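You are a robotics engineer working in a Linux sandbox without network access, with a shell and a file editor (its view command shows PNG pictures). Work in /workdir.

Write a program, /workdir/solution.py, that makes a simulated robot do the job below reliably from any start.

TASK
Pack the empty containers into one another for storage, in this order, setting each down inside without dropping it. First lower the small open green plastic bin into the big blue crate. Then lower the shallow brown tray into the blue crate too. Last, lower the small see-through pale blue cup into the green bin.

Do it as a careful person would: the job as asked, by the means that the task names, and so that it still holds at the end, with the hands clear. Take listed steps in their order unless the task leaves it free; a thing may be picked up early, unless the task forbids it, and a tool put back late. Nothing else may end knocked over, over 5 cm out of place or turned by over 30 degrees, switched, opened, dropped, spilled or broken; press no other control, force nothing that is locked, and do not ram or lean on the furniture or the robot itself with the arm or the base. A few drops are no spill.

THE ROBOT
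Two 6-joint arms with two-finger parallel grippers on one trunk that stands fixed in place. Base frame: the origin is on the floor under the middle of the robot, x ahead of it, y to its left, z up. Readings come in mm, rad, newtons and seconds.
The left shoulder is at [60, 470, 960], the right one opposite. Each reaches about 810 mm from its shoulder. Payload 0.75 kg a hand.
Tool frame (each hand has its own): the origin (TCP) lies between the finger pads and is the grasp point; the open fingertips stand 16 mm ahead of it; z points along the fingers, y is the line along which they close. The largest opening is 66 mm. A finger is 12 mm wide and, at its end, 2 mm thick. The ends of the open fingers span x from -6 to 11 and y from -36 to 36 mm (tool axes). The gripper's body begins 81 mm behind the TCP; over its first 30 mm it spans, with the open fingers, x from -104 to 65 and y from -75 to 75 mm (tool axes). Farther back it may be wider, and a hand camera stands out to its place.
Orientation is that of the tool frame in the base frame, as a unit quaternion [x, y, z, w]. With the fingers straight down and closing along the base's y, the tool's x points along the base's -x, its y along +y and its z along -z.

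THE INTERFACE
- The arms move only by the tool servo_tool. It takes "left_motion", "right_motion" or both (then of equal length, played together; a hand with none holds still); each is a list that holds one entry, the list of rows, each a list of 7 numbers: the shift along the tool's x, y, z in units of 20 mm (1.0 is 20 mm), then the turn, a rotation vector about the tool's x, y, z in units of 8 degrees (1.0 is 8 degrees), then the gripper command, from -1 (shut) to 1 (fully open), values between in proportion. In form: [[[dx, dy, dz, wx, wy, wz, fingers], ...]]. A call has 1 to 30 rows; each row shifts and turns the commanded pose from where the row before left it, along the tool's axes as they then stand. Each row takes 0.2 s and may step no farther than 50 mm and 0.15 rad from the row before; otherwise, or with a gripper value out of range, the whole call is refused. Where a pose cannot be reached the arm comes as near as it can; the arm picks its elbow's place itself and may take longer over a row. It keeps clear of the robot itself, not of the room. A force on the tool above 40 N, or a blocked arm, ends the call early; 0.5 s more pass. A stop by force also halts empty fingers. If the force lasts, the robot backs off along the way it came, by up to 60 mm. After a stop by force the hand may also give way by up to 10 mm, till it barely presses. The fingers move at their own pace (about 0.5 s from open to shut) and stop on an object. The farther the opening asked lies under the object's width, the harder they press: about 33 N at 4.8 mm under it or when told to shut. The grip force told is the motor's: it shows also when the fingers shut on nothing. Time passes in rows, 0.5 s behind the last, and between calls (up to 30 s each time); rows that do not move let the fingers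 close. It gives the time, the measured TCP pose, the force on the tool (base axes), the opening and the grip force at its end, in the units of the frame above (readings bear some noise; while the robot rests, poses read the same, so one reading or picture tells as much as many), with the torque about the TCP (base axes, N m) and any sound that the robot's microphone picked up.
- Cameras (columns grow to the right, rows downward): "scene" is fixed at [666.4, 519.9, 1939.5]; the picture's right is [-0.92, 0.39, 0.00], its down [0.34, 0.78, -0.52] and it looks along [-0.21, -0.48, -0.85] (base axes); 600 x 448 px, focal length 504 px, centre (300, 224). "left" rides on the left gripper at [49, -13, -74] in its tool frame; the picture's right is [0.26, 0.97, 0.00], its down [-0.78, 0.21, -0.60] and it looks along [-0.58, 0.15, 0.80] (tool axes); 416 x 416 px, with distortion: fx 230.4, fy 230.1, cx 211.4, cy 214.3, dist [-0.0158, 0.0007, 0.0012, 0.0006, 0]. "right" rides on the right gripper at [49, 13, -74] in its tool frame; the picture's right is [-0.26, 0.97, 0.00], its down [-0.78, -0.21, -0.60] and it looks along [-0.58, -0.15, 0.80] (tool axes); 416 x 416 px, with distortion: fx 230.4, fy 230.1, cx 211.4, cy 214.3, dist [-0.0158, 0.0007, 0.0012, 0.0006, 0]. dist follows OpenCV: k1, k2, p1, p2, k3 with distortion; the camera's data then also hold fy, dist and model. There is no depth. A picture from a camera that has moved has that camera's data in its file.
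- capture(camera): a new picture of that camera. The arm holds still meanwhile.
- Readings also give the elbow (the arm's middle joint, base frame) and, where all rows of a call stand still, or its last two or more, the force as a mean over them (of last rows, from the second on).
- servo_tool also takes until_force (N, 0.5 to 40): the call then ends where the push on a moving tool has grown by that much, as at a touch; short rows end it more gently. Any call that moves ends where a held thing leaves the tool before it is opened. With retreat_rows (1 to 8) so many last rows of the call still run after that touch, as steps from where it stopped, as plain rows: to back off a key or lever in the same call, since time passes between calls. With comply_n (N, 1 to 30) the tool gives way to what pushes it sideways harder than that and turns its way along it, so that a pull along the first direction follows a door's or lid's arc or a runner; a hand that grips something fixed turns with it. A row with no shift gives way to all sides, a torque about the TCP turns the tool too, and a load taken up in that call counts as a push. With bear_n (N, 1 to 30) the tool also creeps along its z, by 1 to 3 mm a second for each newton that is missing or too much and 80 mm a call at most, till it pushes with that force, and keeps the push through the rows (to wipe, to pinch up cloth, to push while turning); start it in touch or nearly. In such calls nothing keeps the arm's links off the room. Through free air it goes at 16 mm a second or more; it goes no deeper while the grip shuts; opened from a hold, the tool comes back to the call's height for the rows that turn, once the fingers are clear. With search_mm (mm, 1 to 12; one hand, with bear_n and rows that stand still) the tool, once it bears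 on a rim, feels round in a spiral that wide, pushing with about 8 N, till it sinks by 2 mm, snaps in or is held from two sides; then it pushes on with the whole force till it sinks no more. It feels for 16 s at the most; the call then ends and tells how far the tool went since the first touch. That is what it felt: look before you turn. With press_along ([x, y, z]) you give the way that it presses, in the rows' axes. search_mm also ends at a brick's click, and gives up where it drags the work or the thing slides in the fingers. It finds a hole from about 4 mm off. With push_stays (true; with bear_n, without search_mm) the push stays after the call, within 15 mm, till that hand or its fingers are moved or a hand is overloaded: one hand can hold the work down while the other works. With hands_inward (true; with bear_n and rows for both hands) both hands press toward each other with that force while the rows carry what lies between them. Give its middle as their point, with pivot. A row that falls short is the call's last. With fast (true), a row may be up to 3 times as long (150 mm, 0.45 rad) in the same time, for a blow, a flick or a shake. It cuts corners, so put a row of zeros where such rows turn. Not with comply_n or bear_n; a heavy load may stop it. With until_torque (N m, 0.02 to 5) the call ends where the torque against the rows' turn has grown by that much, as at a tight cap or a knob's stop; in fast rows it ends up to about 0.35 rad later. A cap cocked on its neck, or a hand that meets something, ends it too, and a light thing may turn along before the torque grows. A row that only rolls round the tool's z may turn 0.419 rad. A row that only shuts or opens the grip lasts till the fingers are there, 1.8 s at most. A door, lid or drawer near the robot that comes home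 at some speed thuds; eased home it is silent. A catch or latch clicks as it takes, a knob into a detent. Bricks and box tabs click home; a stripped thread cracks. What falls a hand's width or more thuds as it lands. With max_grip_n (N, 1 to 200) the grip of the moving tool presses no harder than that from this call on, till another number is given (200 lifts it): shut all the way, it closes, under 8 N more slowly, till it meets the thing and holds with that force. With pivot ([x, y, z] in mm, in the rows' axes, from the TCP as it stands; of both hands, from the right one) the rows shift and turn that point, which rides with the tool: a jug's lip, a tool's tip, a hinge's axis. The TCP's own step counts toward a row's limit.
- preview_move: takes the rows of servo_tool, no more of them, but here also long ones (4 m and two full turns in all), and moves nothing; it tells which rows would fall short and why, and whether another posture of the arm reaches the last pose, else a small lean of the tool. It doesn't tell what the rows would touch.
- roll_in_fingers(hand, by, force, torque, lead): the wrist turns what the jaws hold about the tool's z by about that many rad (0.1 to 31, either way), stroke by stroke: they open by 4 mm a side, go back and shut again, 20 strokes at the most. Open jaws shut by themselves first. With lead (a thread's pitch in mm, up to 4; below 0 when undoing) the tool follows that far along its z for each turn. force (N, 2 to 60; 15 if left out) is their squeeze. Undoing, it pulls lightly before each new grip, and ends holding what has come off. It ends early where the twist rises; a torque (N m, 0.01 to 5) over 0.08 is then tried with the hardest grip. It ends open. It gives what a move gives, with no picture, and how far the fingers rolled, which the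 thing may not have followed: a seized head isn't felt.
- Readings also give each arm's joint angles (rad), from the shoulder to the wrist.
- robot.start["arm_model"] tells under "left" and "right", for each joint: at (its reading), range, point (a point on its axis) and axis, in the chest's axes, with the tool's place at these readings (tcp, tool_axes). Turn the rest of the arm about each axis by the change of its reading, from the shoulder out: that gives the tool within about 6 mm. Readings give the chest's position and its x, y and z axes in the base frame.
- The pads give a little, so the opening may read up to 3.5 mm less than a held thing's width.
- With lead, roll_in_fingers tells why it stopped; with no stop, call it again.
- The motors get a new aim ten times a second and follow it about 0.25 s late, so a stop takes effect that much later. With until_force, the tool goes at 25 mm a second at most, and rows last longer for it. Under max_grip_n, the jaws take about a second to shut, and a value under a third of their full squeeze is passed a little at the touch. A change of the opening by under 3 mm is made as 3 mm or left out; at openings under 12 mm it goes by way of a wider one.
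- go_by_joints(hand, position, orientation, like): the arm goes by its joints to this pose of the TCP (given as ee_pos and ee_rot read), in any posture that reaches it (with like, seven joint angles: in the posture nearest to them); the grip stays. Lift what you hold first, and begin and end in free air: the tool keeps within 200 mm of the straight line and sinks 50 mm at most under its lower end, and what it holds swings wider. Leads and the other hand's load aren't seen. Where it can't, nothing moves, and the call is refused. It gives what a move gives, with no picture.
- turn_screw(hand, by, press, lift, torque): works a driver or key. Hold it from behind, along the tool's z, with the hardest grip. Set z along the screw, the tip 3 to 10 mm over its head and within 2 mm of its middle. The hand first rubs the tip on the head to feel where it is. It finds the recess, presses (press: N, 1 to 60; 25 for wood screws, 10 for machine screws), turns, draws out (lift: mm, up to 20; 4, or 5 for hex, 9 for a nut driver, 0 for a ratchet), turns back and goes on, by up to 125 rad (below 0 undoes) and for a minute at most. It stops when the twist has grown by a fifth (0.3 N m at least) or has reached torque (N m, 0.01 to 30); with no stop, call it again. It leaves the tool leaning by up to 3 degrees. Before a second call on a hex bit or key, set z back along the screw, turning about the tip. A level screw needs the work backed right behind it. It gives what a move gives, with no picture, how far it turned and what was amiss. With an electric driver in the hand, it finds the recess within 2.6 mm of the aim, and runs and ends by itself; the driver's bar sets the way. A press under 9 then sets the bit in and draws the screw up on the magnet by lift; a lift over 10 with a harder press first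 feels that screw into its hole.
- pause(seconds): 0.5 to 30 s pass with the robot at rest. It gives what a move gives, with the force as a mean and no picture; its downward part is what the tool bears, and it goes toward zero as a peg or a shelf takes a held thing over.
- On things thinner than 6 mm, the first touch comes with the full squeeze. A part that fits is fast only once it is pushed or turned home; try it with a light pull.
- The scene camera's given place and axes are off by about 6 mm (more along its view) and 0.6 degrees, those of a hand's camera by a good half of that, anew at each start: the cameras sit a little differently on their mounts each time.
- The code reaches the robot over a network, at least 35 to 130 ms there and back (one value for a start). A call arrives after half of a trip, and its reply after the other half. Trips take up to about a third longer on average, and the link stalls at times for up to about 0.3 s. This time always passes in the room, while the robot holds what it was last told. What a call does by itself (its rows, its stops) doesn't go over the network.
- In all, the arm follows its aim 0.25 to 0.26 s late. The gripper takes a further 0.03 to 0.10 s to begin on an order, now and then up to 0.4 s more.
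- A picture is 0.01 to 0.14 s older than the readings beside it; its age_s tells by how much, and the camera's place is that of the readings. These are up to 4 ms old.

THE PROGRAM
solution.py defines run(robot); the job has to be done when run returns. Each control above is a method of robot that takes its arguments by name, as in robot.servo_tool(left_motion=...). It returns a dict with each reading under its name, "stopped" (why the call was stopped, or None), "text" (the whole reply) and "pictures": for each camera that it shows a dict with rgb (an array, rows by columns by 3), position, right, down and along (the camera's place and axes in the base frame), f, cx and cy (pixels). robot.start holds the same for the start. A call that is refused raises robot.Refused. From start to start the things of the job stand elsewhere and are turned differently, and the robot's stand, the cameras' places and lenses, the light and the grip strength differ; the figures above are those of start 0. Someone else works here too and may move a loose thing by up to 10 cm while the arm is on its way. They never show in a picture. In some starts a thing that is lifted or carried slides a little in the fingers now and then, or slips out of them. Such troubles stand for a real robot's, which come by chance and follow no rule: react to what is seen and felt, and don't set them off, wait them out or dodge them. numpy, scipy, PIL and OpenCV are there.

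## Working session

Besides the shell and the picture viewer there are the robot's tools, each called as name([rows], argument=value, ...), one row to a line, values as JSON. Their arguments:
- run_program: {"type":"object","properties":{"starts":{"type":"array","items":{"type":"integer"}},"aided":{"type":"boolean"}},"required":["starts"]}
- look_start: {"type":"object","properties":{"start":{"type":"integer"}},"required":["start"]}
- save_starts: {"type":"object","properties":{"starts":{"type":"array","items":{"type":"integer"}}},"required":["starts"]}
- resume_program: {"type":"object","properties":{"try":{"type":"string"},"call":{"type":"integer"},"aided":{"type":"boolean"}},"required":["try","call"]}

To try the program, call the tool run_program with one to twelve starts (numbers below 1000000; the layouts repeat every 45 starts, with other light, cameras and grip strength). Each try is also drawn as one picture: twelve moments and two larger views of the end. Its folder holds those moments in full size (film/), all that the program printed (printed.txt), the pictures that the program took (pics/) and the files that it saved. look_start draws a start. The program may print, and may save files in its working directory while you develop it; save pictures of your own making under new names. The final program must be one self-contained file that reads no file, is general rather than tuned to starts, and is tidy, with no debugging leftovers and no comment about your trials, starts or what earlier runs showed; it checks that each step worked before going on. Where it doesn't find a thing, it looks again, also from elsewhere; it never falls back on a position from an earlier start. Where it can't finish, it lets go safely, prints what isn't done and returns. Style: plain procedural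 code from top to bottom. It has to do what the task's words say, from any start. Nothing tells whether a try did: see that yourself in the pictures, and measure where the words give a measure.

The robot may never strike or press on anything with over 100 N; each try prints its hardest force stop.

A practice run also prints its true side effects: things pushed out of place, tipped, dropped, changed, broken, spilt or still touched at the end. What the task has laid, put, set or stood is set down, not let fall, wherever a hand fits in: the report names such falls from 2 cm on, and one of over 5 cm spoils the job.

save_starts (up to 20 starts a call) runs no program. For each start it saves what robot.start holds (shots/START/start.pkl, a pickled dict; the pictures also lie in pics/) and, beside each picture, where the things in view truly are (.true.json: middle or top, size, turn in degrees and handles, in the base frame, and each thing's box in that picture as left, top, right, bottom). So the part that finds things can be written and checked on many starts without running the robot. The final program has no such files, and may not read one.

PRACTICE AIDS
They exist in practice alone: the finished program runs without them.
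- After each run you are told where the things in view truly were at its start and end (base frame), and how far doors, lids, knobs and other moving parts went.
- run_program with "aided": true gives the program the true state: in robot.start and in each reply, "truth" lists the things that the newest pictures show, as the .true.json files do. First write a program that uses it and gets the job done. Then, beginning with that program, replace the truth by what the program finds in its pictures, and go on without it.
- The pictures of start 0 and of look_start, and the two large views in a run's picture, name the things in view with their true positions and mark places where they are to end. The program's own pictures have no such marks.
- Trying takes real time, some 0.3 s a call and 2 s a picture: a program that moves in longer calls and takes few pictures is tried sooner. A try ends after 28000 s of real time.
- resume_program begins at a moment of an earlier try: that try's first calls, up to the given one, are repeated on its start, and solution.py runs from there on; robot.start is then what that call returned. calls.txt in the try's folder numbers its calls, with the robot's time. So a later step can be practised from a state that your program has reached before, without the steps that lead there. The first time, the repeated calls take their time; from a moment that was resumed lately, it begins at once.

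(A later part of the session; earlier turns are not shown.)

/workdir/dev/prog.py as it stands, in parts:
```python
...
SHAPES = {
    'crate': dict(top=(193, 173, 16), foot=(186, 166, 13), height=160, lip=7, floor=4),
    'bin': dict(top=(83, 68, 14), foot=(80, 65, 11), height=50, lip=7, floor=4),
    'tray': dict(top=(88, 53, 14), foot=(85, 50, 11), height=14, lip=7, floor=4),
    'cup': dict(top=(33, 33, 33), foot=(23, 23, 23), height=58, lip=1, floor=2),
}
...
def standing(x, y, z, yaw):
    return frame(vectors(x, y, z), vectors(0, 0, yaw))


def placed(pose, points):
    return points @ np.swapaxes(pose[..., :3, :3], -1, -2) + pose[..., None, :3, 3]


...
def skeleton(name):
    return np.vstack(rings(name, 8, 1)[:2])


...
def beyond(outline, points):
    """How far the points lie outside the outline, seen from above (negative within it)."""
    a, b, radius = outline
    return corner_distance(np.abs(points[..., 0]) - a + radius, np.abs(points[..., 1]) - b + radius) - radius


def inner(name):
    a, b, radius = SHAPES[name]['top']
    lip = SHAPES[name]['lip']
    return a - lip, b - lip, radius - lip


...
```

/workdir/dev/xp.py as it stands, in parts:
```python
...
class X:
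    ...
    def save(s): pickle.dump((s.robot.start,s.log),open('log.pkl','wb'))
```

run_program(starts=[300001,411001,422013,433027,444039,455053,466067,477079,488093,499107,510121,521135])

```text
start 300001: the program ran to its end; ended at 193 s after 121 calls; force stops 0; side effects: none; picture: runs/032_start300001/film.png
truly, at the start (base frame, mm): capsule box middle [366.0, -464.0, 935.0], turned 0.0 degrees; can box middle [508.0, -68.0, 994.0], turned 2.0 degrees; finds tray middle [460.0, 252.0, 921.0], turned -81.0 degrees; dosing cup middle [620.0, -313.0, 939.0], turned 17.0 degrees; freshener button middle [618.0, -722.0, 1079.0], slid to -0.0 (shut 0.0, open 4.0); scouring sponge middle [628.0, 249.0, 987.0]; tap spout middle [731.0, 436.0, 1105.0], turned to -37.0 degrees (shut -37.0, open 20.0); air freshener middle [618.0, -722.0, 989.0], turned -125.0 degrees
truly, at the end (base frame, mm): capsule box middle [590.0, -140.0, 943.0], turned 1.0 degrees; can box middle [508.0, -68.0, 994.0], turned 2.0 degrees; finds tray middle [439.0, -40.0, 925.0], turned -123.0 degrees; dosing cup middle [601.0, -145.0, 951.0], turned -41.0 degrees; freshener button middle [618.0, -722.0, 1079.0], slid to -0.0 (shut 0.0, open 4.0); scouring sponge middle [628.0, 249.0, 987.0]; tap spout middle [731.0, 436.0, 1105.0], turned to -37.0 degrees (shut -37.0, open 20.0); air freshener middle [618.0, -722.0, 989.0], turned -125.0 degrees
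truly, parts that move: freshener button slides from 0 (shut) to 4 (open) mm: -0 at the start, -0 to -0 on the way, -0 at the end; tap spout turns from -37 (shut) to 20 (open) degrees: -37 at the start, -37 to -37 on the way, -37 at the end; cold tap turns from 0 (shut) to 90 (open) degrees: 0 at the start, 0 to 0 on the way, 0 at the end; hot tap turns from 0 (shut) to 90 (open) degrees: -0 at the start, -0 to -0 on the way, -0 at the end; room light switch turns from -10 (shut) to 10 (open) degrees: 10 at the start, 10 to 10 on the way, 10 at the end; boiler spur switch turns from -10 (shut) to 10 (open) degrees: 10 at the start, 10 to 10 on the way, 10 at the end

start 411001: the program ran to its end; ended at 266 s after 131 calls; force stops 3, the hardest at 40 N; side effects: none; picture: runs/032_start411001/film.png
truly, at the start (base frame, mm): capsule box middle [464.0, -365.0, 935.0], turned 8.0 degrees; can box middle [523.0, -76.0, 994.0], turned 93.0 degrees; finds tray middle [457.0, 312.0, 921.0], turned 87.0 degrees; dosing cup middle [647.0, -443.0, 939.0], turned 166.0 degrees; freshener button middle [668.0, -672.0, 1079.0], slid to -0.0 (shut 0.0, open 4.0); scouring sponge middle [678.0, 299.0, 987.0]
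truly, at the end (base frame, mm): capsule box middle [551.0, -136.0, 943.0], turned 3.0 degrees; can box middle [523.0, -76.0, 994.0], turned 93.0 degrees; finds tray middle [544.0, 21.0, 925.0], turned 9.0 degrees; dosing cup middle [552.0, -131.0, 951.0], turned 152.0 degrees; freshener button middle [668.0, -672.0, 1079.0], slid to -0.0 (shut 0.0, open 4.0)
truly, parts that move: freshener button slides from 0 (shut) to 4 (open) mm: -0 at the start, -0 to -0 on the way, -0 at the end; second filling valve turns from 0 (shut) to 90 (open) degrees: -0 at the start, -0 to -0 on the way, -0 at the end; tap spout turns from -37 (shut) to 20 (open) degrees: -37 at the start, -37 to -37 on the way, -37 at the end; boiler spur switch turns from -10 (shut) to 10 (open) degrees: 10 at the start, 10 to 10 on the way, 10 at the end; cold tap turns from 0 (shut) to 90 (open) degrees: 0 at the start, 0 to 0 on the way, 0 at the end
Setback in pack: stopped in row 13 (left hand): the force on the tool passed its limit at 40 N (the readings are from after the stop); the commanded pose is now the measured one
Setback in pack: stopped in row 5 (left hand): the force on the tool passed its limit at 40 N (the readings are from after the stop); the commanded pose is now the measured one
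Setback in pack: stopped in row 8 (left hand): the force on the tool passed its limit at 40 N (the readings are from after the stop); the commanded pose is now the measured one
Setback in pack: it is not where it was

start 422013: the program ran to its end; ended at 207 s after 128 calls; force stops 0; side effects: none; picture: runs/032_start422013/film.png
truly, at the start (base frame, mm): capsule box middle [381.0, -437.0, 935.0], turned -133.0 degrees; can box middle [495.0, -56.0, 994.0], turned -5.0 degrees; finds tray middle [481.0, 274.0, 921.0], turned 94.0 degrees; dosing cup middle [573.0, -345.0, 939.0], turned 13.0 degrees; freshener button middle [618.0, -722.0, 1079.0], slid to -0.0 (shut 0.0, open 4.0); scouring sponge middle [628.0, 249.0, 987.0]; tap spout middle [731.0, 436.0, 1105.0], turned to -37.0 degrees (shut -37.0, open 20.0); air freshener middle [618.0, -722.0, 989.0], turned -125.0 degrees
truly, at the end (base frame, mm): capsule box middle [556.0, -93.0, 943.0], turned -114.0 degrees; can box middle [495.0, -56.0, 994.0], turned -5.0 degrees; finds tray middle [401.0, -2.0, 925.0], turned -87.0 degrees; dosing cup middle [557.0, -85.0, 951.0], turned 50.0 degrees; freshener button middle [618.0, -722.0, 1079.0], slid to -0.0 (shut 0.0, open 4.0); air freshener middle [618.0, -722.0, 989.0], turned -125.0 degrees; scouring sponge middle [628.0, 249.0, 987.0]
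truly, parts that move: freshener button slides from 0 (shut) to 4 (open) mm: -0 at the start, -0 to -0 on the way, -0 at the end; tap spout turns from -37 (shut) to 20 (open) degrees: -37 at the start, -37 to -37 on the way, -37 at the end; cold tap turns from 0 (shut) to 90 (open) degrees: 0 at the start, 0 to 0 on the way, 0 at the end; boiler spur switch turns from -10 (shut) to 10 (open) degrees: 10 at the start, 10 to 10 on the way, 10 at the end
Setback in pack: it does not show where it was

start 433027: the program ran to its end; ended at 193 s after 119 calls; force stops 0; side effects: none; picture: runs/032_start433027/film.png
truly, at the start (base frame, mm): capsule box middle [405.0, -320.0, 935.0], turned -170.0 degrees; can box middle [405.0, 41.0, 994.0], turned 100.0 degrees; finds tray middle [439.0, 338.0, 921.0], turned -171.0 degrees; dosing cup middle [568.0, -316.0, 939.0], turned 136.0 degrees; freshener button middle [618.0, -622.0, 1079.0], slid to -0.0 (shut 0.0, open 4.0); scouring sponge middle [628.0, 349.0, 987.0]; air freshener middle [618.0, -622.0, 989.0], turned -125.0 degrees; dish cloth middle [641.0, 349.0, 953.0], its own corners [[640.0, 397.0, 946.0], [634.0, 391.0, 947.0], [569.0, 376.0, 941.0], [585.0, 381.0, 950.0]], 38% lying open; sponge middle [625.0, 340.0, 928.0]; tap spout middle [731.0, 536.0, 1105.0], turned to -37.0 degrees (shut -37.0, open 20.0)
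truly, at the end (base frame, mm): capsule box middle [446.0, -29.0, 943.0], turned -174.0 degrees; can box middle [405.0, 41.0, 994.0], turned 100.0 degrees; finds tray middle [354.0, 126.0, 925.0], turned 9.0 degrees; dosing cup middle [461.0, -34.0, 951.0], turned 148.0 degrees; freshener button middle [618.0, -622.0, 1079.0], slid to -0.0 (shut 0.0, open 4.0); air freshener middle [618.0, -622.0, 989.0], turned -125.0 degrees; scouring sponge middle [628.0, 349.0, 987.0]; dish cloth middle [641.0, 349.0, 953.0], its own corners [[640.0, 397.0, 946.0], [634.0, 391.0, 947.0], [569.0, 376.0, 941.0], [585.0, 381.0, 950.0]], 38% lying open; sponge middle [625.0, 340.0, 928.0]; tap spout middle [731.0, 536.0, 1105.0], turned to -37.0 degrees (shut -37.0, open 20.0)
truly, parts that move: freshener button slides from 0 (shut) to 4 (open) mm: -0 at the start, -0 to -0 on the way, -0 at the end; tap spout turns from -37 (shut) to 20 (open) degrees: -37 at the start, -37 to -37 on the way, -37 at the end; cold tap turns from 0 (shut) to 90 (open) degrees: 0 at the start, 0 to 0 on the way, 0 at the end; room light switch turns from -10 (shut) to 10 (open) degrees: 10 at the start, 10 to 10 on the way, 10 at the end

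start 444039: the program ran to its end; ended at 185 s after 120 calls; force stops 0; side effects: none; picture: runs/032_start444039/film.png
truly, at the start (base frame, mm): capsule box middle [432.0, -346.0, 935.0], turned 102.0 degrees; can box middle [423.0, 90.0, 994.0], turned -89.0 degrees; finds tray middle [420.0, 397.0, 921.0], turned 124.0 degrees; dosing cup middle [470.0, -199.0, 939.0], turned 104.0 degrees; freshener button middle [568.0, -572.0, 1079.0], slid to -0.0 (shut 0.0, open 4.0); air freshener middle [568.0, -572.0, 989.0], turned -125.0 degrees; scouring sponge middle [578.0, 399.0, 987.0]; dish cloth middle [591.0, 399.0, 953.0], its own corners [[590.0, 447.0, 946.0], [584.0, 441.0, 947.0], [519.0, 426.0, 941.0], [535.0, 431.0, 950.0]], 38% lying open; sponge middle [575.0, 390.0, 928.0]; tap spout middle [681.0, 586.0, 1105.0], turned to -37.0 degrees (shut -37.0, open 20.0); lid middle [632.0, 303.0, 997.0], turned -100.0 degrees; liner pack middle [705.0, -505.0, 1099.0]; caddy lid middle [715.0, -500.0, 1080.0], turned -122.0 degrees; pine oil bottle middle [632.0, 303.0, 959.0], turned -100.0 degrees
truly, at the end (base frame, mm): capsule box middle [438.0, 18.0, 943.0], turned 91.0 degrees; can box middle [423.0, 90.0, 994.0], turned -89.0 degrees; finds tray middle [367.0, 185.0, 925.0], turned 2.0 degrees; dosing cup middle [442.0, 46.0, 951.0], turned 139.0 degrees; freshener button middle [568.0, -572.0, 1079.0], slid to -0.0 (shut 0.0, open 4.0); air freshener middle [568.0, -572.0, 989.0], turned -125.0 degrees; scouring sponge middle [578.0, 399.0, 987.0]; dish cloth middle [591.0, 399.0, 953.0], its own corners [[590.0, 447.0, 946.0], [584.0, 441.0, 947.0], [519.0, 426.0, 941.0], [535.0, 431.0, 950.0]], 38% lying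 open; sponge middle [575.0, 390.0, 928.0]; lid middle [632.0, 303.0, 997.0], turned -100.0 degrees; liner pack middle [705.0, -505.0, 1099.0]; caddy lid middle [715.0, -500.0, 1080.0], turned -122.0 degrees; pine oil bottle middle [632.0, 303.0, 959.0], turned -100.0 degrees
truly, parts that move: freshener button slides from 0 (shut) to 4 (open) mm: -0 at the start, -0 to -0 on the way, -0 at the end; tap spout turns from -37 (shut) to 20 (open) degrees: -37 at the start, -37 to -37 on the way, -37 at the end; cold tap turns from 0 (shut) to 90 (open) degrees: 0 at the start, 0 to 0 on the way, 0 at the end; boiler spur switch turns from -10 (shut) to 10 (open) degrees: 10 at the start, 10 to 10 on the way, 10 at the end; hot tap turns from 0 (shut) to 90 (open) degrees: -0 at the start, -0 to -0 on the way, -0 at the end

start 455053: the program ran to its end; ended at 214 s after 128 calls; force stops 0; side effects: none; picture: runs/032_start455053/film.png
truly, at the start (base frame, mm): capsule box middle [401.0, -357.0, 935.0], turned 139.0 degrees; can box middle [492.0, 46.0, 994.0], turned 87.0 degrees; finds tray middle [501.0, 352.0, 921.0], turned -70.0 degrees; dosing cup middle [573.0, -397.0, 939.0], turned 51.0 degrees; freshener button middle [618.0, -622.0, 1079.0], slid to -0.0 (shut 0.0, open 4.0); scouring sponge middle [628.0, 349.0, 987.0]; air freshener middle [618.0, -622.0, 989.0], turned -125.0 degrees; dish cloth middle [641.0, 349.0, 953.0], its own corners [[640.0, 397.0, 946.0], [634.0, 391.0, 947.0], [569.0, 376.0, 941.0], [585.0, 381.0, 950.0]], 38% lying open; sponge middle [625.0, 340.0, 928.0]; tap spout middle [731.0, 536.0, 1105.0], turned to -37.0 degrees (shut -37.0, open 20.0)
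truly, at the end (base frame, mm): capsule box middle [507.0, -41.0, 943.0], turned 178.0 degrees; can box middle [492.0, 46.0, 994.0], turned 87.0 degrees; finds tray middle [470.0, 143.0, 925.0], turned 2.0 degrees; dosing cup middle [529.0, -51.0, 951.0], turned 49.0 degrees; freshener button middle [618.0, -622.0, 1079.0], slid to -0.0 (shut 0.0, open 4.0); scouring sponge middle [628.0, 349.0, 987.0]; air freshener middle [618.0, -622.0, 989.0], turned -125.0 degrees; sponge middle [625.0, 340.0, 928.0]; dish cloth middle [641.0, 349.0, 953.0], its own corners [[640.0, 397.0, 946.0], [634.0, 391.0, 947.0], [569.0, 376.0, 941.0], [585.0, 381.0, 950.0]], 38% lying open
truly, parts that move: freshener button slides from 0 (shut) to 4 (open) mm: -0 at the start, -0 to -0 on the way, -0 at the end; tap spout turns from -37 (shut) to 20 (open) degrees: -37 at the start, -37 to -37 on the way, -37 at the end; cold tap turns from 0 (shut) to 90 (open) degrees: 0 at the start, 0 to 0 on the way, 0 at the end; hot tap turns from 0 (shut) to 90 (open) degrees: -0 at the start, -0 to -0 on the way, -0 at the end; room light switch turns from -10 (shut) to 10 (open) degrees: 10 at the start, 10 to 10 on the way, 10 at the end
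Setback in pack: it does not show where it was

start 466067: the program ran to its end; ended at 233 s after 129 calls; force stops 1, the hardest at 40 N; side effects: none; picture: runs/032_start466067/film.png
truly, at the start (base frame, mm): capsule box middle [447.0, -314.0, 935.0], turned -158.0 degrees; can box middle [568.0, 82.0, 994.0], turned 5.0 degrees; finds tray middle [540.0, 380.0, 921.0], turned 6.0 degrees; dosing cup middle [606.0, -196.0, 939.0], turned -124.0 degrees; freshener button middle [668.0, -572.0, 1079.0], slid to -0.0 (shut 0.0, open 4.0); air freshener middle [668.0, -572.0, 989.0], turned -125.0 degrees; scouring sponge middle [678.0, 399.0, 987.0]; sponge middle [675.0, 390.0, 928.0]; dish cloth middle [691.0, 399.0, 953.0], its own corners [[690.0, 447.0, 946.0], [684.0, 441.0, 947.0], [619.0, 426.0, 941.0], [635.0, 431.0, 950.0]], 38% lying open
truly, at the end (base frame, mm): capsule box middle [541.0, 12.0, 943.0], turned -176.0 degrees; can box middle [565.0, 82.0, 994.0], turned 4.0 degrees; finds tray middle [611.0, 168.0, 925.0], turned 10.0 degrees; dosing cup middle [540.0, -9.0, 951.0], turned -111.0 degrees; freshener button middle [668.0, -572.0, 1079.0], slid to -0.0 (shut 0.0, open 4.0); air freshener middle [668.0, -572.0, 989.0], turned -125.0 degrees; scouring sponge middle [678.0, 399.0, 988.0]
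truly, parts that move: freshener button slides from 0 (shut) to 4 (open) mm: -0 at the start, -0 to -0 on the way, -0 at the end; tap spout turns from -37 (shut) to 20 (open) degrees: -37 at the start, -37 to -37 on the way, -37 at the end; cold tap turns from 0 (shut) to 90 (open) degrees: 0 at the start, 0 to 0 on the way, 0 at the end; hot tap turns from 0 (shut) to 90 (open) degrees: -0 at the start, -0 to -0 on the way, -0 at the end; boiler spur switch turns from -10 (shut) to 10 (open) degrees: 10 at the start, 10 to 10 on the way, 10 at the end; room light switch turns from -10 (shut) to 10 (open) degrees: 10 at the start, 10 to 10 on the way, 10 at the end
Setback in pack: stopped in row 4 (right hand): the force on the tool passed its limit at 40 N (the readings are from after the stop); the commanded pose is now the measured one
Setback in pack: it does not show where it was

start 477079: the program ran to its end; ended at 187 s after 120 calls; force stops 0; side effects: none; picture: runs/032_start477079/film.png
truly, at the start (base frame, mm): capsule box middle [394.0, -380.0, 935.0], turned 5.0 degrees; can box middle [462.0, 53.0, 994.0], turned -100.0 degrees; finds tray middle [396.0, 357.0, 921.0], turned -95.0 degrees; dosing cup middle [564.0, -342.0, 939.0], turned 101.0 degrees; room light switch middle [195.0, -690.0, 1174.0], turned to 10.0 degrees (shut -10.0, open 10.0); freshener button middle [568.0, -622.0, 1079.0], slid to -0.0 (shut 0.0, open 4.0); scouring sponge middle [578.0, 349.0, 987.0]; air freshener middle [568.0, -622.0, 989.0], turned -125.0 degrees; dish cloth middle [591.0, 349.0, 953.0], its own corners [[590.0, 397.0, 946.0], [584.0, 391.0, 947.0], [519.0, 376.0, 941.0], [535.0, 381.0, 950.0]], 38% lying open; sponge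 middle [575.0, 340.0, 928.0]; tap spout middle [681.0, 536.0, 1105.0], turned to -37.0 degrees (shut -37.0, open 20.0); liner pack middle [705.0, -555.0, 1099.0]; lid middle [632.0, 253.0, 997.0], turned -100.0 degrees; caddy lid middle [715.0, -550.0, 1080.0], turned -122.0 degrees; pine oil bottle middle [632.0, 253.0, 959.0], turned -100.0 degrees
truly, at the end (base frame, mm): capsule box middle [474.0, -29.0, 943.0], turned -5.0 degrees; can box middle [462.0, 53.0, 994.0], turned -100.0 degrees; finds tray middle [448.0, 164.0, 925.0], turned -10.0 degrees; dosing cup middle [487.0, -33.0, 951.0], turned 94.0 degrees; room light switch middle [195.0, -690.0, 1174.0], turned to 10.0 degrees (shut -10.0, open 10.0); freshener button middle [568.0, -622.0, 1079.0], slid to -0.0 (shut 0.0, open 4.0); scouring sponge middle [578.0, 349.0, 987.0]; air freshener middle [568.0, -622.0, 989.0], turned -125.0 degrees; dish cloth middle [591.0, 349.0, 953.0], its own corners [[590.0, 397.0, 946.0], [584.0, 391.0, 947.0], [519.0, 376.0, 941.0], [535.0, 381.0, 950.0]], 38% lying open; sponge middle [575.0, 340.0, 928.0]; tap spout middle [681.0, 536.0, 1105.0], turned to -37.0 degrees (shut -37.0, open 20.0); liner pack middle [705.0, -555.0, 1099.0]; lid middle [632.0, 253.0, 997.0], turned -100.0 degrees; caddy lid middle [715.0, -550.0, 1080.0], turned -122.0 degrees; pine oil bottle middle [632.0, 253.0, 959.0], turned -100.0 degrees
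truly, parts that move: room light switch turns from -10 (shut) to 10 (open) degrees: 10 at the start, 10 to 10 on the way, 10 at the end; freshener button slides from 0 (shut) to 4 (open) mm: -0 at the start, -0 to -0 on the way, -0 at the end; tap spout turns from -37 (shut) to 20 (open) degrees: -37 at the start, -37 to -37 on the way, -37 at the end; cold tap turns from 0 (shut) to 90 (open) degrees: 0 at the start, 0 to 0 on the way, 0 at the end; boiler spur switch turns from -10 (shut) to 10 (open) degrees: 10 at the start, 10 to 10 on the way, 10 at the end

start 488093: the program ran to its end; ended at 186 s after 119 calls; force stops 0; side effects: none; picture: runs/032_start488093/film.png
truly, at the start (base frame, mm): capsule box middle [411.0, -661.0, 935.0], turned 83.0 degrees; can box middle [550.0, -257.0, 994.0], turned -179.0 degrees; finds tray middle [498.0, 60.0, 921.0], turned -81.0 degrees; dosing cup middle [586.0, -582.0, 939.0], turned -38.0 degrees
truly, at the end (base frame, mm): capsule box middle [621.0, -296.0, 943.0], turned 85.0 degrees; can box middle [550.0, -257.0, 994.0], turned -179.0 degrees; finds tray middle [442.0, -260.0, 925.0], turned 92.0 degrees; dosing cup middle [626.0, -272.0, 951.0], turned 24.0 degrees
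truly, parts that move: tap spout turns from -37 (shut) to 20 (open) degrees: -37 at the start, -37 to -37 on the way, -37 at the end; cold tap turns from 0 (shut) to 90 (open) degrees: 0 at the start, 0 to 0 on the way, 0 at the end; hot tap turns from 0 (shut) to 90 (open) degrees: -0 at the start, -0 to -0 on the way, -0 at the end; freshener button slides from 0 (shut) to 4 (open) mm: -0 at the start, -0 to -0 on the way, -0 at the end; boiler spur switch turns from -10 (shut) to 10 (open) degrees: 10 at the start, 10 to 10 on the way, 10 at the end; room light switch turns from -10 (shut) to 10 (open) degrees: 10 at the start, 10 to 10 on the way, 10 at the end

start 499107: the program ran to its end; ended at 191 s after 120 calls; force stops 0; side effects: none; picture: runs/032_start499107/film.png
truly, at the start (base frame, mm): capsule box middle [452.0, -322.0, 935.0], turned 74.0 degrees; can box middle [502.0, 30.0, 994.0], turned -3.0 degrees; finds tray middle [412.0, 363.0, 921.0], turned 80.0 degrees; dosing cup middle [593.0, -294.0, 939.0], turned -13.0 degrees; freshener button middle [618.0, -622.0, 1079.0], slid to -0.0 (shut 0.0, open 4.0); scouring sponge middle [628.0, 349.0, 987.0]; air freshener middle [618.0, -622.0, 989.0], turned -125.0 degrees; dish cloth middle [641.0, 349.0, 953.0], its own corners [[640.0, 397.0, 946.0], [634.0, 391.0, 947.0], [569.0, 376.0, 941.0], [585.0, 381.0, 950.0]], 38% lying open; sponge middle [625.0, 340.0, 928.0]; tap spout middle [731.0, 536.0, 1105.0], turned to -37.0 degrees (shut -37.0, open 20.0)
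truly, at the end (base frame, mm): capsule box middle [569.0, -3.0, 943.0], turned 68.0 degrees; can box middle [502.0, 30.0, 994.0], turned -3.0 degrees; finds tray middle [403.0, 79.0, 925.0], turned -93.0 degrees; dosing cup middle [551.0, -29.0, 951.0], turned 6.0 degrees; freshener button middle [618.0, -622.0, 1079.0], slid to -0.0 (shut 0.0, open 4.0); air freshener middle [618.0, -622.0, 989.0], turned -125.0 degrees; scouring sponge middle [628.0, 349.0, 987.0]; dish cloth middle [641.0, 349.0, 953.0], its own corners [[640.0, 397.0, 946.0], [634.0, 391.0, 947.0], [569.0, 376.0, 941.0], [585.0, 381.0, 950.0]], 38% lying open; sponge middle [625.0, 340.0, 928.0]; tap spout middle [731.0, 536.0, 1105.0], turned to -37.0 degrees (shut -37.0, open 20.0)
truly, parts that move: freshener button slides from 0 (shut) to 4 (open) mm: -0 at the start, -0 to -0 on the way, -0 at the end; tap spout turns from -37 (shut) to 20 (open) degrees: -37 at the start, -37 to -37 on the way, -37 at the end; boiler spur switch turns from -10 (shut) to 10 (open) degrees: 10 at the start, 10 to 10 on the way, 10 at the end; room light switch turns from -10 (shut) to 10 (open) degrees: 10 at the start, 10 to 10 on the way, 10 at the end; cold tap turns from 0 (shut) to 90 (open) degrees: 0 at the start, 0 to 0 on the way, 0 at the end

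start 510121: the program ran to its end; ended at 202 s after 122 calls; force stops 0; side effects: none; picture: runs/032_start510121/film.png
truly, at the start (base frame, mm): capsule box middle [420.0, -354.0, 935.0], turned 175.0 degrees; can box middle [483.0, 51.0, 994.0], turned 180.0 degrees; finds tray middle [455.0, 337.0, 921.0], turned 114.0 degrees; dosing cup middle [606.0, -320.0, 939.0], turned -145.0 degrees; room light switch middle [245.0, -690.0, 1174.0], turned to 10.0 degrees (shut -10.0, open 10.0); freshener button middle [618.0, -622.0, 1079.0], slid to -0.0 (shut 0.0, open 4.0); scouring sponge middle [628.0, 349.0, 987.0]; air freshener middle [618.0, -622.0, 989.0], turned -125.0 degrees; dish cloth middle [641.0, 349.0, 953.0], its own corners [[640.0, 397.0, 946.0], [634.0, 391.0, 947.0], [569.0, 376.0, 941.0], [585.0, 381.0, 950.0]], 38% lying open; sponge middle [625.0, 340.0, 928.0]; tap spout middle [731.0, 536.0, 1105.0], turned to -37.0 degrees (shut -37.0, open 20.0)
truly, at the end (base frame, mm): capsule box middle [400.0, 68.0, 943.0], turned -89.0 degrees; can box middle [483.0, 51.0, 994.0], turned 180.0 degrees; finds tray middle [576.0, 84.0, 925.0], turned 91.0 degrees; dosing cup middle [400.0, 87.0, 951.0], turned -57.0 degrees; room light switch middle [245.0, -690.0, 1174.0], turned to 10.0 degrees (shut -10.0, open 10.0); freshener button middle [618.0, -622.0, 1079.0], slid to -0.0 (shut 0.0, open 4.0); scouring sponge middle [628.0, 349.0, 987.0]; air freshener middle [618.0, -622.0, 989.0], turned -125.0 degrees; dish cloth middle [641.0, 349.0, 953.0], its own corners [[640.0, 397.0, 946.0], [634.0, 391.0, 947.0], [569.0, 376.0, 941.0], [585.0, 381.0, 950.0]], 38% lying open; sponge middle [625.0, 340.0, 928.0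]; tap spout middle [731.0, 536.0, 1105.0], turned to -37.0 degrees (shut -37.0, open 20.0)
truly, parts that move: room light switch turns from -10 (shut) to 10 (open) degrees: 10 at the start, 10 to 10 on the way, 10 at the end; freshener button slides from 0 (shut) to 4 (open) mm: -0 at the start, -0 to -0 on the way, -0 at the end; tap spout turns from -37 (shut) to 20 (open) degrees: -37 at the start, -37 to -37 on the way, -37 at the end; cold tap turns from 0 (shut) to 90 (open) degrees: 0 at the start, 0 to 0 on the way, 0 at the end; boiler spur switch turns from -10 (shut) to 10 (open) degrees: 10 at the start, 10 to 10 on the way, 10 at the end

start 521135: the program ran to its end; ended at 178 s after 121 calls; force stops 0; side effects: none; picture: runs/032_start521135/film.png
truly, at the start (base frame, mm): capsule box middle [410.0, -305.0, 935.0], turned 15.0 degrees; can box middle [470.0, -13.0, 994.0], turned -90.0 degrees; finds tray middle [450.0, 288.0, 921.0], turned 88.0 degrees; dosing cup middle [565.0, -263.0, 939.0], turned -165.0 degrees; freshener button middle [568.0, -672.0, 1079.0], slid to -0.0 (shut 0.0, open 4.0); scouring sponge middle [578.0, 299.0, 987.0]; air freshener middle [568.0, -672.0, 989.0], turned -125.0 degrees; tap spout middle [681.0, 486.0, 1105.0], turned to -37.0 degrees (shut -37.0, open 20.0); dish cloth middle [591.0, 299.0, 953.0], its own corners [[590.0, 347.0, 946.0], [584.0, 341.0, 947.0], [519.0, 326.0, 941.0], [535.0, 331.0, 950.0]], 38% lying open; sponge middle [575.0, 290.0, 928.0]; liner pack middle [705.0, -605.0, 1099.0]; caddy lid middle [715.0, -600.0, 1080.0], turned -122.0 degrees
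truly, at the end (base frame, mm): capsule box middle [504.0, -92.0, 943.0], turned -3.0 degrees; can box middle [470.0, -13.0, 994.0], turned -90.0 degrees; finds tray middle [454.0, 94.0, 925.0], turned 179.0 degrees; dosing cup middle [518.0, -87.0, 951.0], turned 150.0 degrees; freshener button middle [568.0, -672.0, 1079.0], slid to -0.0 (shut 0.0, open 4.0); scouring sponge middle [578.0, 299.0, 987.0]; air freshener middle [568.0, -672.0, 989.0], turned -125.0 degrees; tap spout middle [681.0, 486.0, 1105.0], turned to -37.0 degrees (shut -37.0, open 20.0); dish cloth middle [591.0, 299.0, 953.0], its own corners [[590.0, 347.0, 946.0], [584.0, 341.0, 947.0], [519.0, 326.0, 941.0], [535.0, 331.0, 950.0]], 38% lying open; sponge middle [575.0, 290.0, 928.0]; liner pack middle [705.0, -605.0, 1099.0]; caddy lid middle [715.0, -600.0, 1080.0], turned -122.0 degrees
truly, parts that move: freshener button slides from 0 (shut) to 4 (open) mm: -0 at the start, -0 to -0 on the way, -0 at the end; tap spout turns from -37 (shut) to 20 (open) degrees: -37 at the start, -37 to -37 on the way, -37 at the end; cold tap turns from 0 (shut) to 90 (open) degrees: 0 at the start, 0 to 0 on the way, 0 at the end; hot tap turns from 0 (shut) to 90 (open) degrees: -0 at the start, -0 to -0 on the way, -0 at the end; room light switch turns from -10 (shut) to 10 (open) degrees: 10 at the start, 10 to 10 on the way, 10 at the end
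```

View /workdir/runs/032_start466067/film.png

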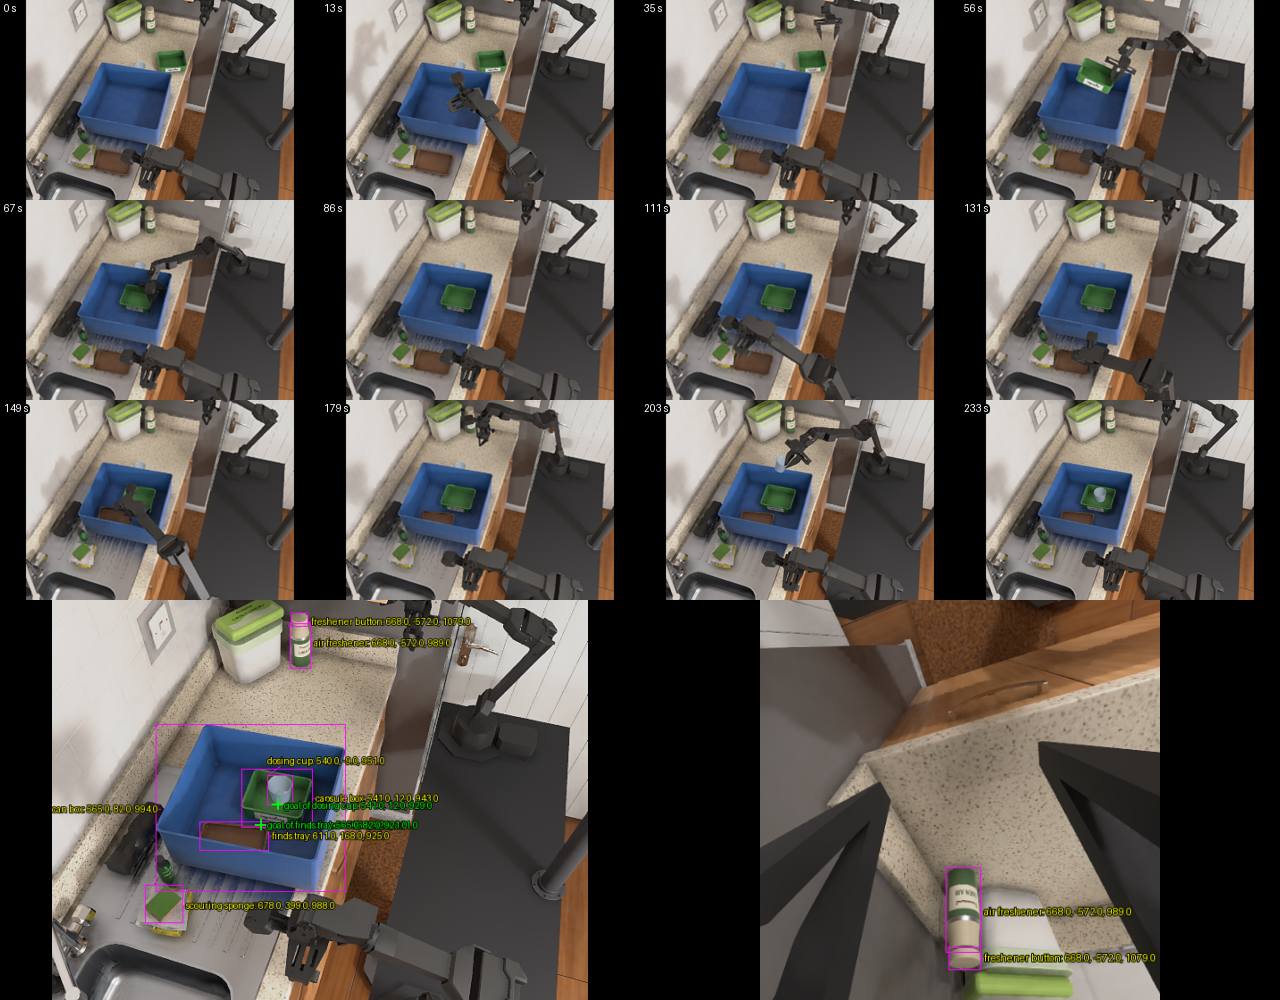

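View /workdir/runs/032_start411001/film.png

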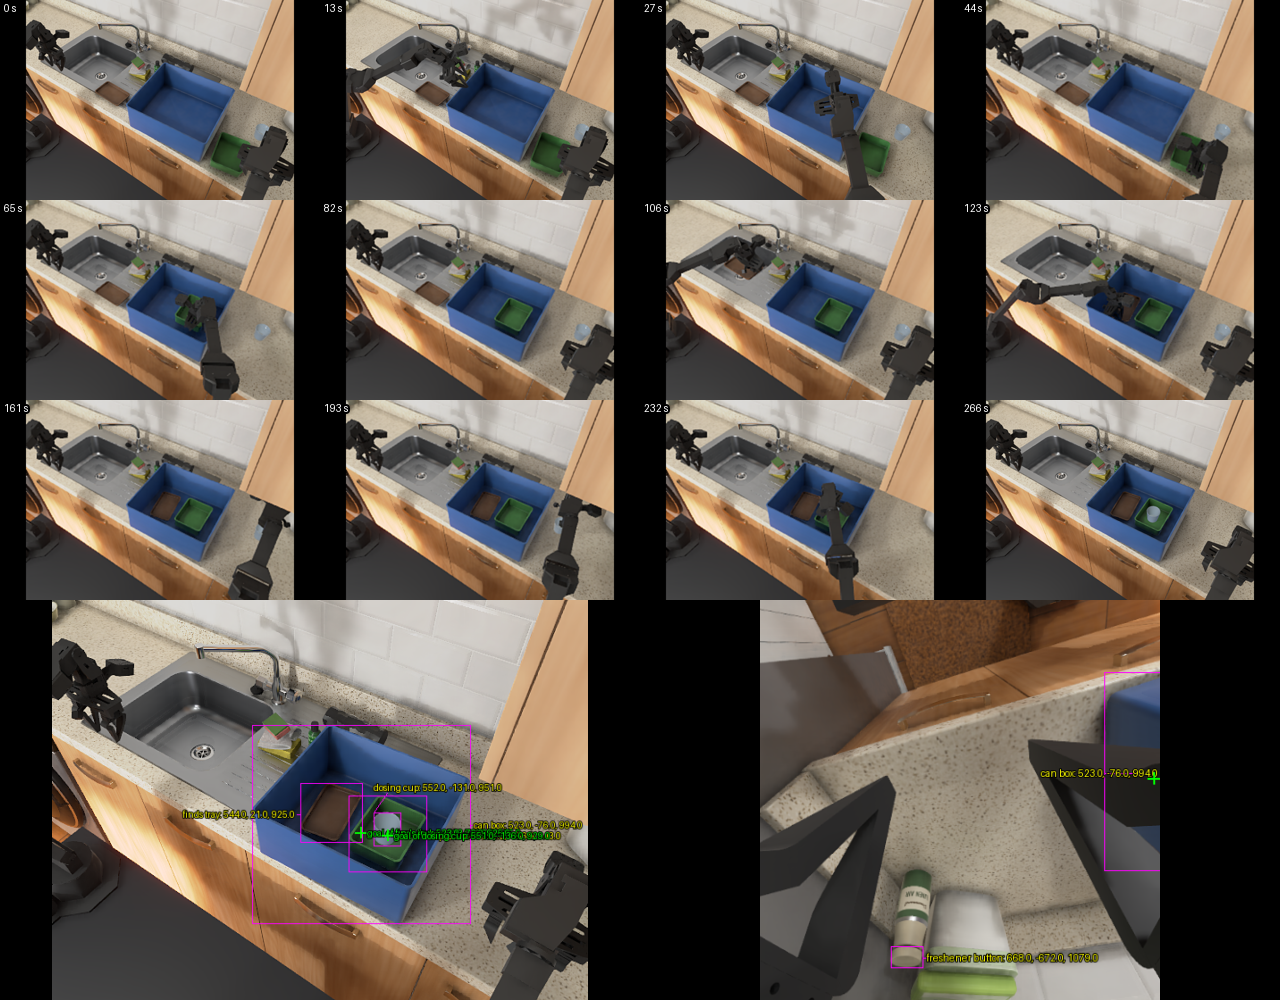

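```bash
cd /workdir/dev; cat > t40.py <<'E'
import numpy as np, prog as P
D={300001:((590,-140,1),(508,-68,2),(439,-40,-123),(601,-145)),411001:((551,-136,3),(523,-76,93),(544,21,9),(552,-131)),
422013:((556,-93,-114),(495,-56,-5),(401,-2,-87),(557,-85)),433027:((446,-29,-174),(405,41,100),(354,126,9),(461,-34)),
444039:((438,18,91),(423,90,-89),(367,185,2),(442,46)),455053:((507,-41,178),(492,46,87),(470,143,2),(529,-51)),
466067:((541,12,-176),(565,82,4),(611,168,10),(540,-9)),477079:((474,-29,-5),(462,53,-100),(448,164,-10),(487,-33)),
488093:((621,-296,85),(550,-257,-179),(442,-260,92),(626,-272)),499107:((569,-3,68),(502,30,-3),(403,79,-93),(551,-29)),
510121:((400,68,-89),(483,51,180),(576,84,91),(400,87)),521135:((504,-92,-3),(470,-13,-90),(454,94,179),(518,-87))}
S=lambda t:P.standing(t[0],t[1],0,np.radians(t[2]) if len(t)>2 else 0)
for k,(b,c,t,u) in D.items():
    room=lambda n,p,m,q:-P.beyond(P.inner(m),P.placed(np.linalg.inv(S(q))@S(p),P.skeleton(n))).max()
    print(k,k%45,'room bin %.0f tray %.0f cup %.0f'%(room('bin',b,'crate',c),room('tray',t,'crate',c),room('cup',u,'bin',b)),'tray-bin gap %.0f'%P.beyond(P.SHAPES['bin']['top'],P.placed(np.linalg.inv(S(b))@S(t),P.skeleton('tray'))).min())
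E
python3 t40.py; for s in 466067 411001 422013 455053; do echo == $s; ls /workdir/runs/032_start$s/pics | tr '\n' ' '; echo; done; grep -n -i -B3 -A3 "stop" /workdir/runs/032_start466067/calls.txt | head -40; head -5 /workdir/runs/032_start466067/calls.txt
```

```text
300001 31 room bin 22 tray 30 cup 23 tray-bin gap 27
411001 16 room bin 57 tray 30 cup 23 tray-bin gap 29
422013 3 room bin 35 tray 25 cup 26 tray-bin gap 29
433027 37 room bin 37 tray 39 cup 22 tray-bin gap 43
444039 24 room bin 31 tray 23 cup 15 tray-bin gap 32
455053 13 room bin 31 tray 31 cup 19 tray-bin gap 60
466067 2 room bin 30 tray 23 cup 7 tray-bin gap 22
477079 34 room bin 34 tray 26 cup 25 tray-bin gap 63
488093 23 room bin 38 tray 24 cup 19 tray-bin gap 52
499107 12 room bin 31 tray 32 cup 12 tray-bin gap 42
510121 1 room bin 34 tray 39 cup 24 tray-bin gap 55
521135 35 room bin 35 tray 25 cup 22 tray-bin gap 62
== 466067
000_left.json 000_left.png 000_right.json 000_right.png 000_scene.json 000_scene.png 001_scene.json 001_scene.png 004_left.json 004_left.png 006_left.json 006_left.png 007_scene.json 007_scene.png 009_left.json 009_left.png 013_right.json 013_right.png 015_right.json 015_right.png 016_scene.json 016_scene.png 018_right.json 018_right.png 020_right.json 020_right.png 024_right.json 024_right.png 026_right.json 026_right.png 039_scene.json 039_scene.png 043_right.json 043_right.png 058_right.json 058_right.png 062_left.json 062_left.png 066_left.json 066_left.png 068_left.json 068_left.png 074_left.json 074_left.png 078_left.json 078_left.png 080_left.json 080_left.png 096_scene.json 096_scene.png 099_left.json 099_left.png 116_left.json 116_left.png 120_right.json 120_right.png 123_right.json 123_right.png 125_right.json 125_right.png 137_scene.json 137_scene.png 140_right.json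 140_right.png 154_right.json 154_right.png 
== 411001
000_left.json 000_left.png 000_right.json 000_right.png 000_scene.json 000_scene.png 001_scene.json 001_scene.png 004_left.json 004_left.png 006_left.json 006_left.png 007_scene.json 007_scene.png 008_scene.json 008_scene.png 011_left.json 011_left.png 015_right.json 015_right.png 017_right.json 017_right.png 018_scene.json 018_scene.png 020_right.json 020_right.png 023_right.json 023_right.png 027_right.json 027_right.png 029_right.json 029_right.png 042_scene.json 042_scene.png 045_right.json 045_right.png 059_right.json 059_right.png 063_left.json 063_left.png 067_left.json 067_left.png 069_left.json 069_left.png 084_scene.json 084_scene.png 087_left.json 087_left.png 106_left.json 106_left.png 111_right.json 111_right.png 116_right.json 116_right.png 119_right.json 119_right.png 124_right.json 124_right.png 128_right.json 128_right.png 130_right.json 130_right.png 141_scene.json 141_scene.png 144_right.json 144_right.png 159_right.json 159_right.png 
== 422013
000_left.json 000_left.png 000_right.json 000_right.png 000_scene.json 000_scene.png 001_scene.json 001_scene.png 004_left.json 004_left.png 006_left.json 006_left.png 007_scene.json 007_scene.png 009_left.json 009_left.png 013_right.json 013_right.png 015_right.json 015_right.png 016_scene.json 016_scene.png 018_right.json 018_right.png 021_right.json 021_right.png 025_right.json 025_right.png 027_right.json 027_right.png 032_right.json 032_right.png 036_right.json 036_right.png 038_right.json 038_right.png 051_scene.json 051_scene.png 054_right.json 054_right.png 069_right.json 069_right.png 073_left.json 073_left.png 077_left.json 077_left.png 079_left.json 079_left.png 094_scene.json 094_scene.png 097_left.json 097_left.png 112_left.json 112_left.png 116_right.json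 116_right.png 120_right.json 120_right.png 122_right.json 122_right.png 134_scene.json 134_scene.png 137_right.json 137_right.png 151_right.json 151_right.png 
== 455053
000_left.json 000_left.png 000_right.json 000_right.png 000_scene.json 000_scene.png 001_scene.json 001_scene.png 004_left.json 004_left.png 006_left.json 006_left.png 007_scene.json 007_scene.png 009_left.json 009_left.png 013_right.json 013_right.png 016_right.json 016_right.png 017_scene.json 017_scene.png 019_right.json 019_right.png 022_right.json 022_right.png 026_right.json 026_right.png 028_right.json 028_right.png 033_right.json 033_right.png 037_right.json 037_right.png 039_right.json 039_right.png 052_scene.json 052_scene.png 055_right.json 055_right.png 068_right.json 068_right.png 072_left.json 072_left.png 076_left.json 076_left.png 078_left.json 078_left.png 098_scene.json 098_scene.png 101_left.json 101_left.png 115_left.json 115_left.png 119_right.json 119_right.png 122_right.json 122_right.png 124_right.json 124_right.png 136_scene.json 136_scene.png 139_right.json 139_right.png 154_right.json 154_right.png 
1 0.4 s capture
2 11.4 s servo_tool
3 11.5 s capture
4 12.8 s servo_tool
5 12.8 s capture
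```

```bash
cd /workdir/runs; python3 - <<'E'
from PIL import Image, ImageDraw
rows=[('422013',['021_right','025_right','027_right','032_right']),('455053',['022_right','026_right','028_right','033_right']),('466067',['062_left','066_left','068_left','074_left']),('411001',['111_right','116_right','119_right','124_right'])]
W=300; im=Image.new('RGB',(4*W,4*W))
for r,(s,ps) in enumerate(rows):
    for c,p in enumerate(ps):
        a=Image.open(f'032_start{s}/pics/{p}.png').convert('RGB').resize((W,W)); ImageDraw.Draw(a).text((4,4),s+' '+p,fill=(255,255,0)); im.paste(a,(c*W,r*W))
im.save('/tmp/setbacks032.png')
E
cat 032_start466067/calls.txt | sed -n 28,56p | tr '\n' ';'; echo; cat 032_start411001/calls.txt | sed -n 58,92p | tr '\n' ';'; ls 032_start466067 032_start466067/film; cmp /workdir/solution.py /workdir/dev/prog_v029.py && echo same
```

```text
28 43.4 s servo_tool;29 44.4 s servo_tool;30 46.2 s servo_tool;31 49.5 s servo_tool;32 55.7 s servo_tool;33 55.8 s capture;34 59.7 s servo_tool;35 61.5 s servo_tool;36 61.6 s capture;37 63.5 s servo_tool;38 65.1 s servo_tool;39 66.1 s servo_tool;40 67.3 s servo_tool;41 68.2 s servo_tool;42 69.2 s servo_tool;43 70.5 s servo_tool;44 71.8 s servo_tool;45 73.6 s servo_tool;46 77.0 s servo_tool;47 80.0 s servo_tool;48 80.1 s capture;49 86.4 s servo_tool;50 88.8 s servo_tool;51 88.9 s capture;52 94.8 s servo_tool;53 96.9 s servo_tool;54 97.0 s capture;55 99.3 s servo_tool;56 99.4 s capture;
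58 94.1 s servo_tool;59 95.3 s servo_tool;60 96.4 s servo_tool;61 97.4 s servo_tool;62 98.4 s servo_tool;63 99.3 s servo_tool;64 100.3 s servo_tool;65 102.1 s servo_tool;66 105.5 s servo_tool;67 110.4 s servo_tool;68 110.5 s capture;69 113.1 s servo_tool;70 114.9 s servo_tool;71 115.0 s capture;72 116.9 s servo_tool;73 118.2 s servo_tool;74 119.5 s servo_tool;75 120.5 s servo_tool;76 121.5 s servo_tool;77 122.6 s servo_tool;78 123.4 s servo_tool;79 124.5 s servo_tool;80 125.9 s servo_tool;81 129.0 s servo_tool;82 130.7 s servo_tool;83 133.0 s servo_tool;84 135.6 s servo_tool;85 139.1 s servo_tool;86 139.2 s capture;87 146.0 s servo_tool;88 147.6 s servo_tool;89 152.6 s servo_tool;90 152.8 s capture;91 160.7 s servo_tool;92 163.1 s servo_tool;032_start466067:
calls.txt
film
film.png
pics
printed.txt
solution.py

032_start466067/film:
00_0s.png
01_13s.png
02_35s.png
03_56s.png
04_67s.png
05_86s.png
06_111s.png
07_131s.png
08_149s.png
09_179s.png
10_203s.png
11_233s.png
same
```

View /tmp/setbacks032.png

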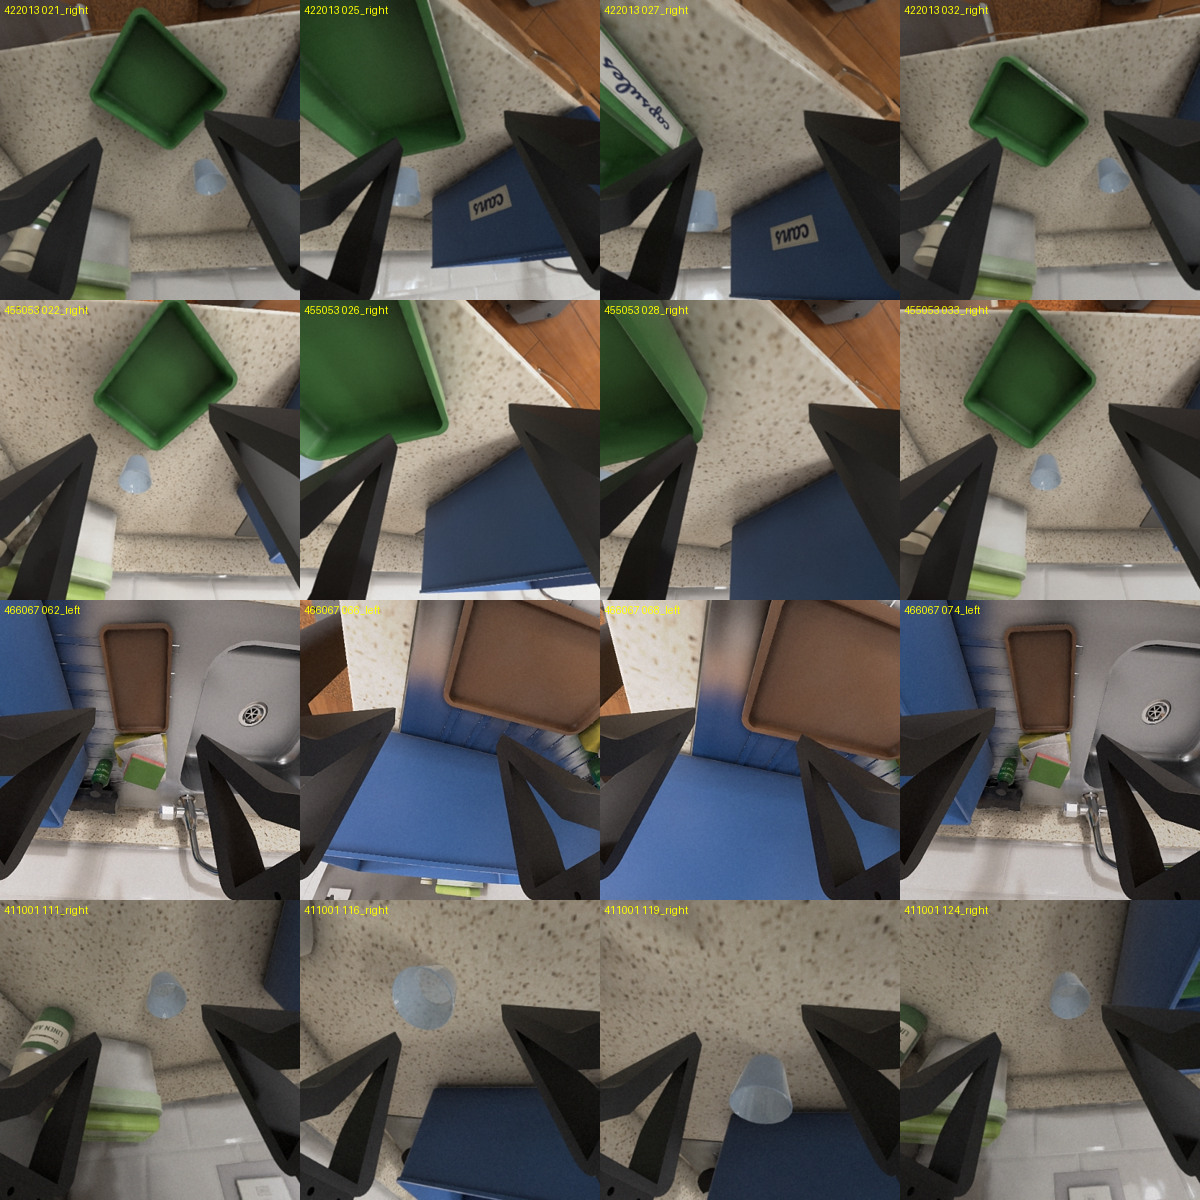

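```bash
cd /workdir; cmp solution.py runs/032_start521135/solution.py && echo "solution.py is the version just run"; grep -nE "^(import|from) |open\(|pickle|truth|json|imwrite|TODO|debug" solution.py; grep -n "print(" solution.py; python3 -m py_compile solution.py && echo compiles; wc -l solution.py
```

```text
solution.py is the version just run
6:from functools import cache
8:import cv2
9:import numpy as np
10:from scipy.spatial.transform import Rotation
1112:            print(f'Setback in {step.__name__}: {reason}')
1142:        print(f'Not done: the {name} is not in the {GOES_INTO[name]}.')
compiles
1142 solution.py
```

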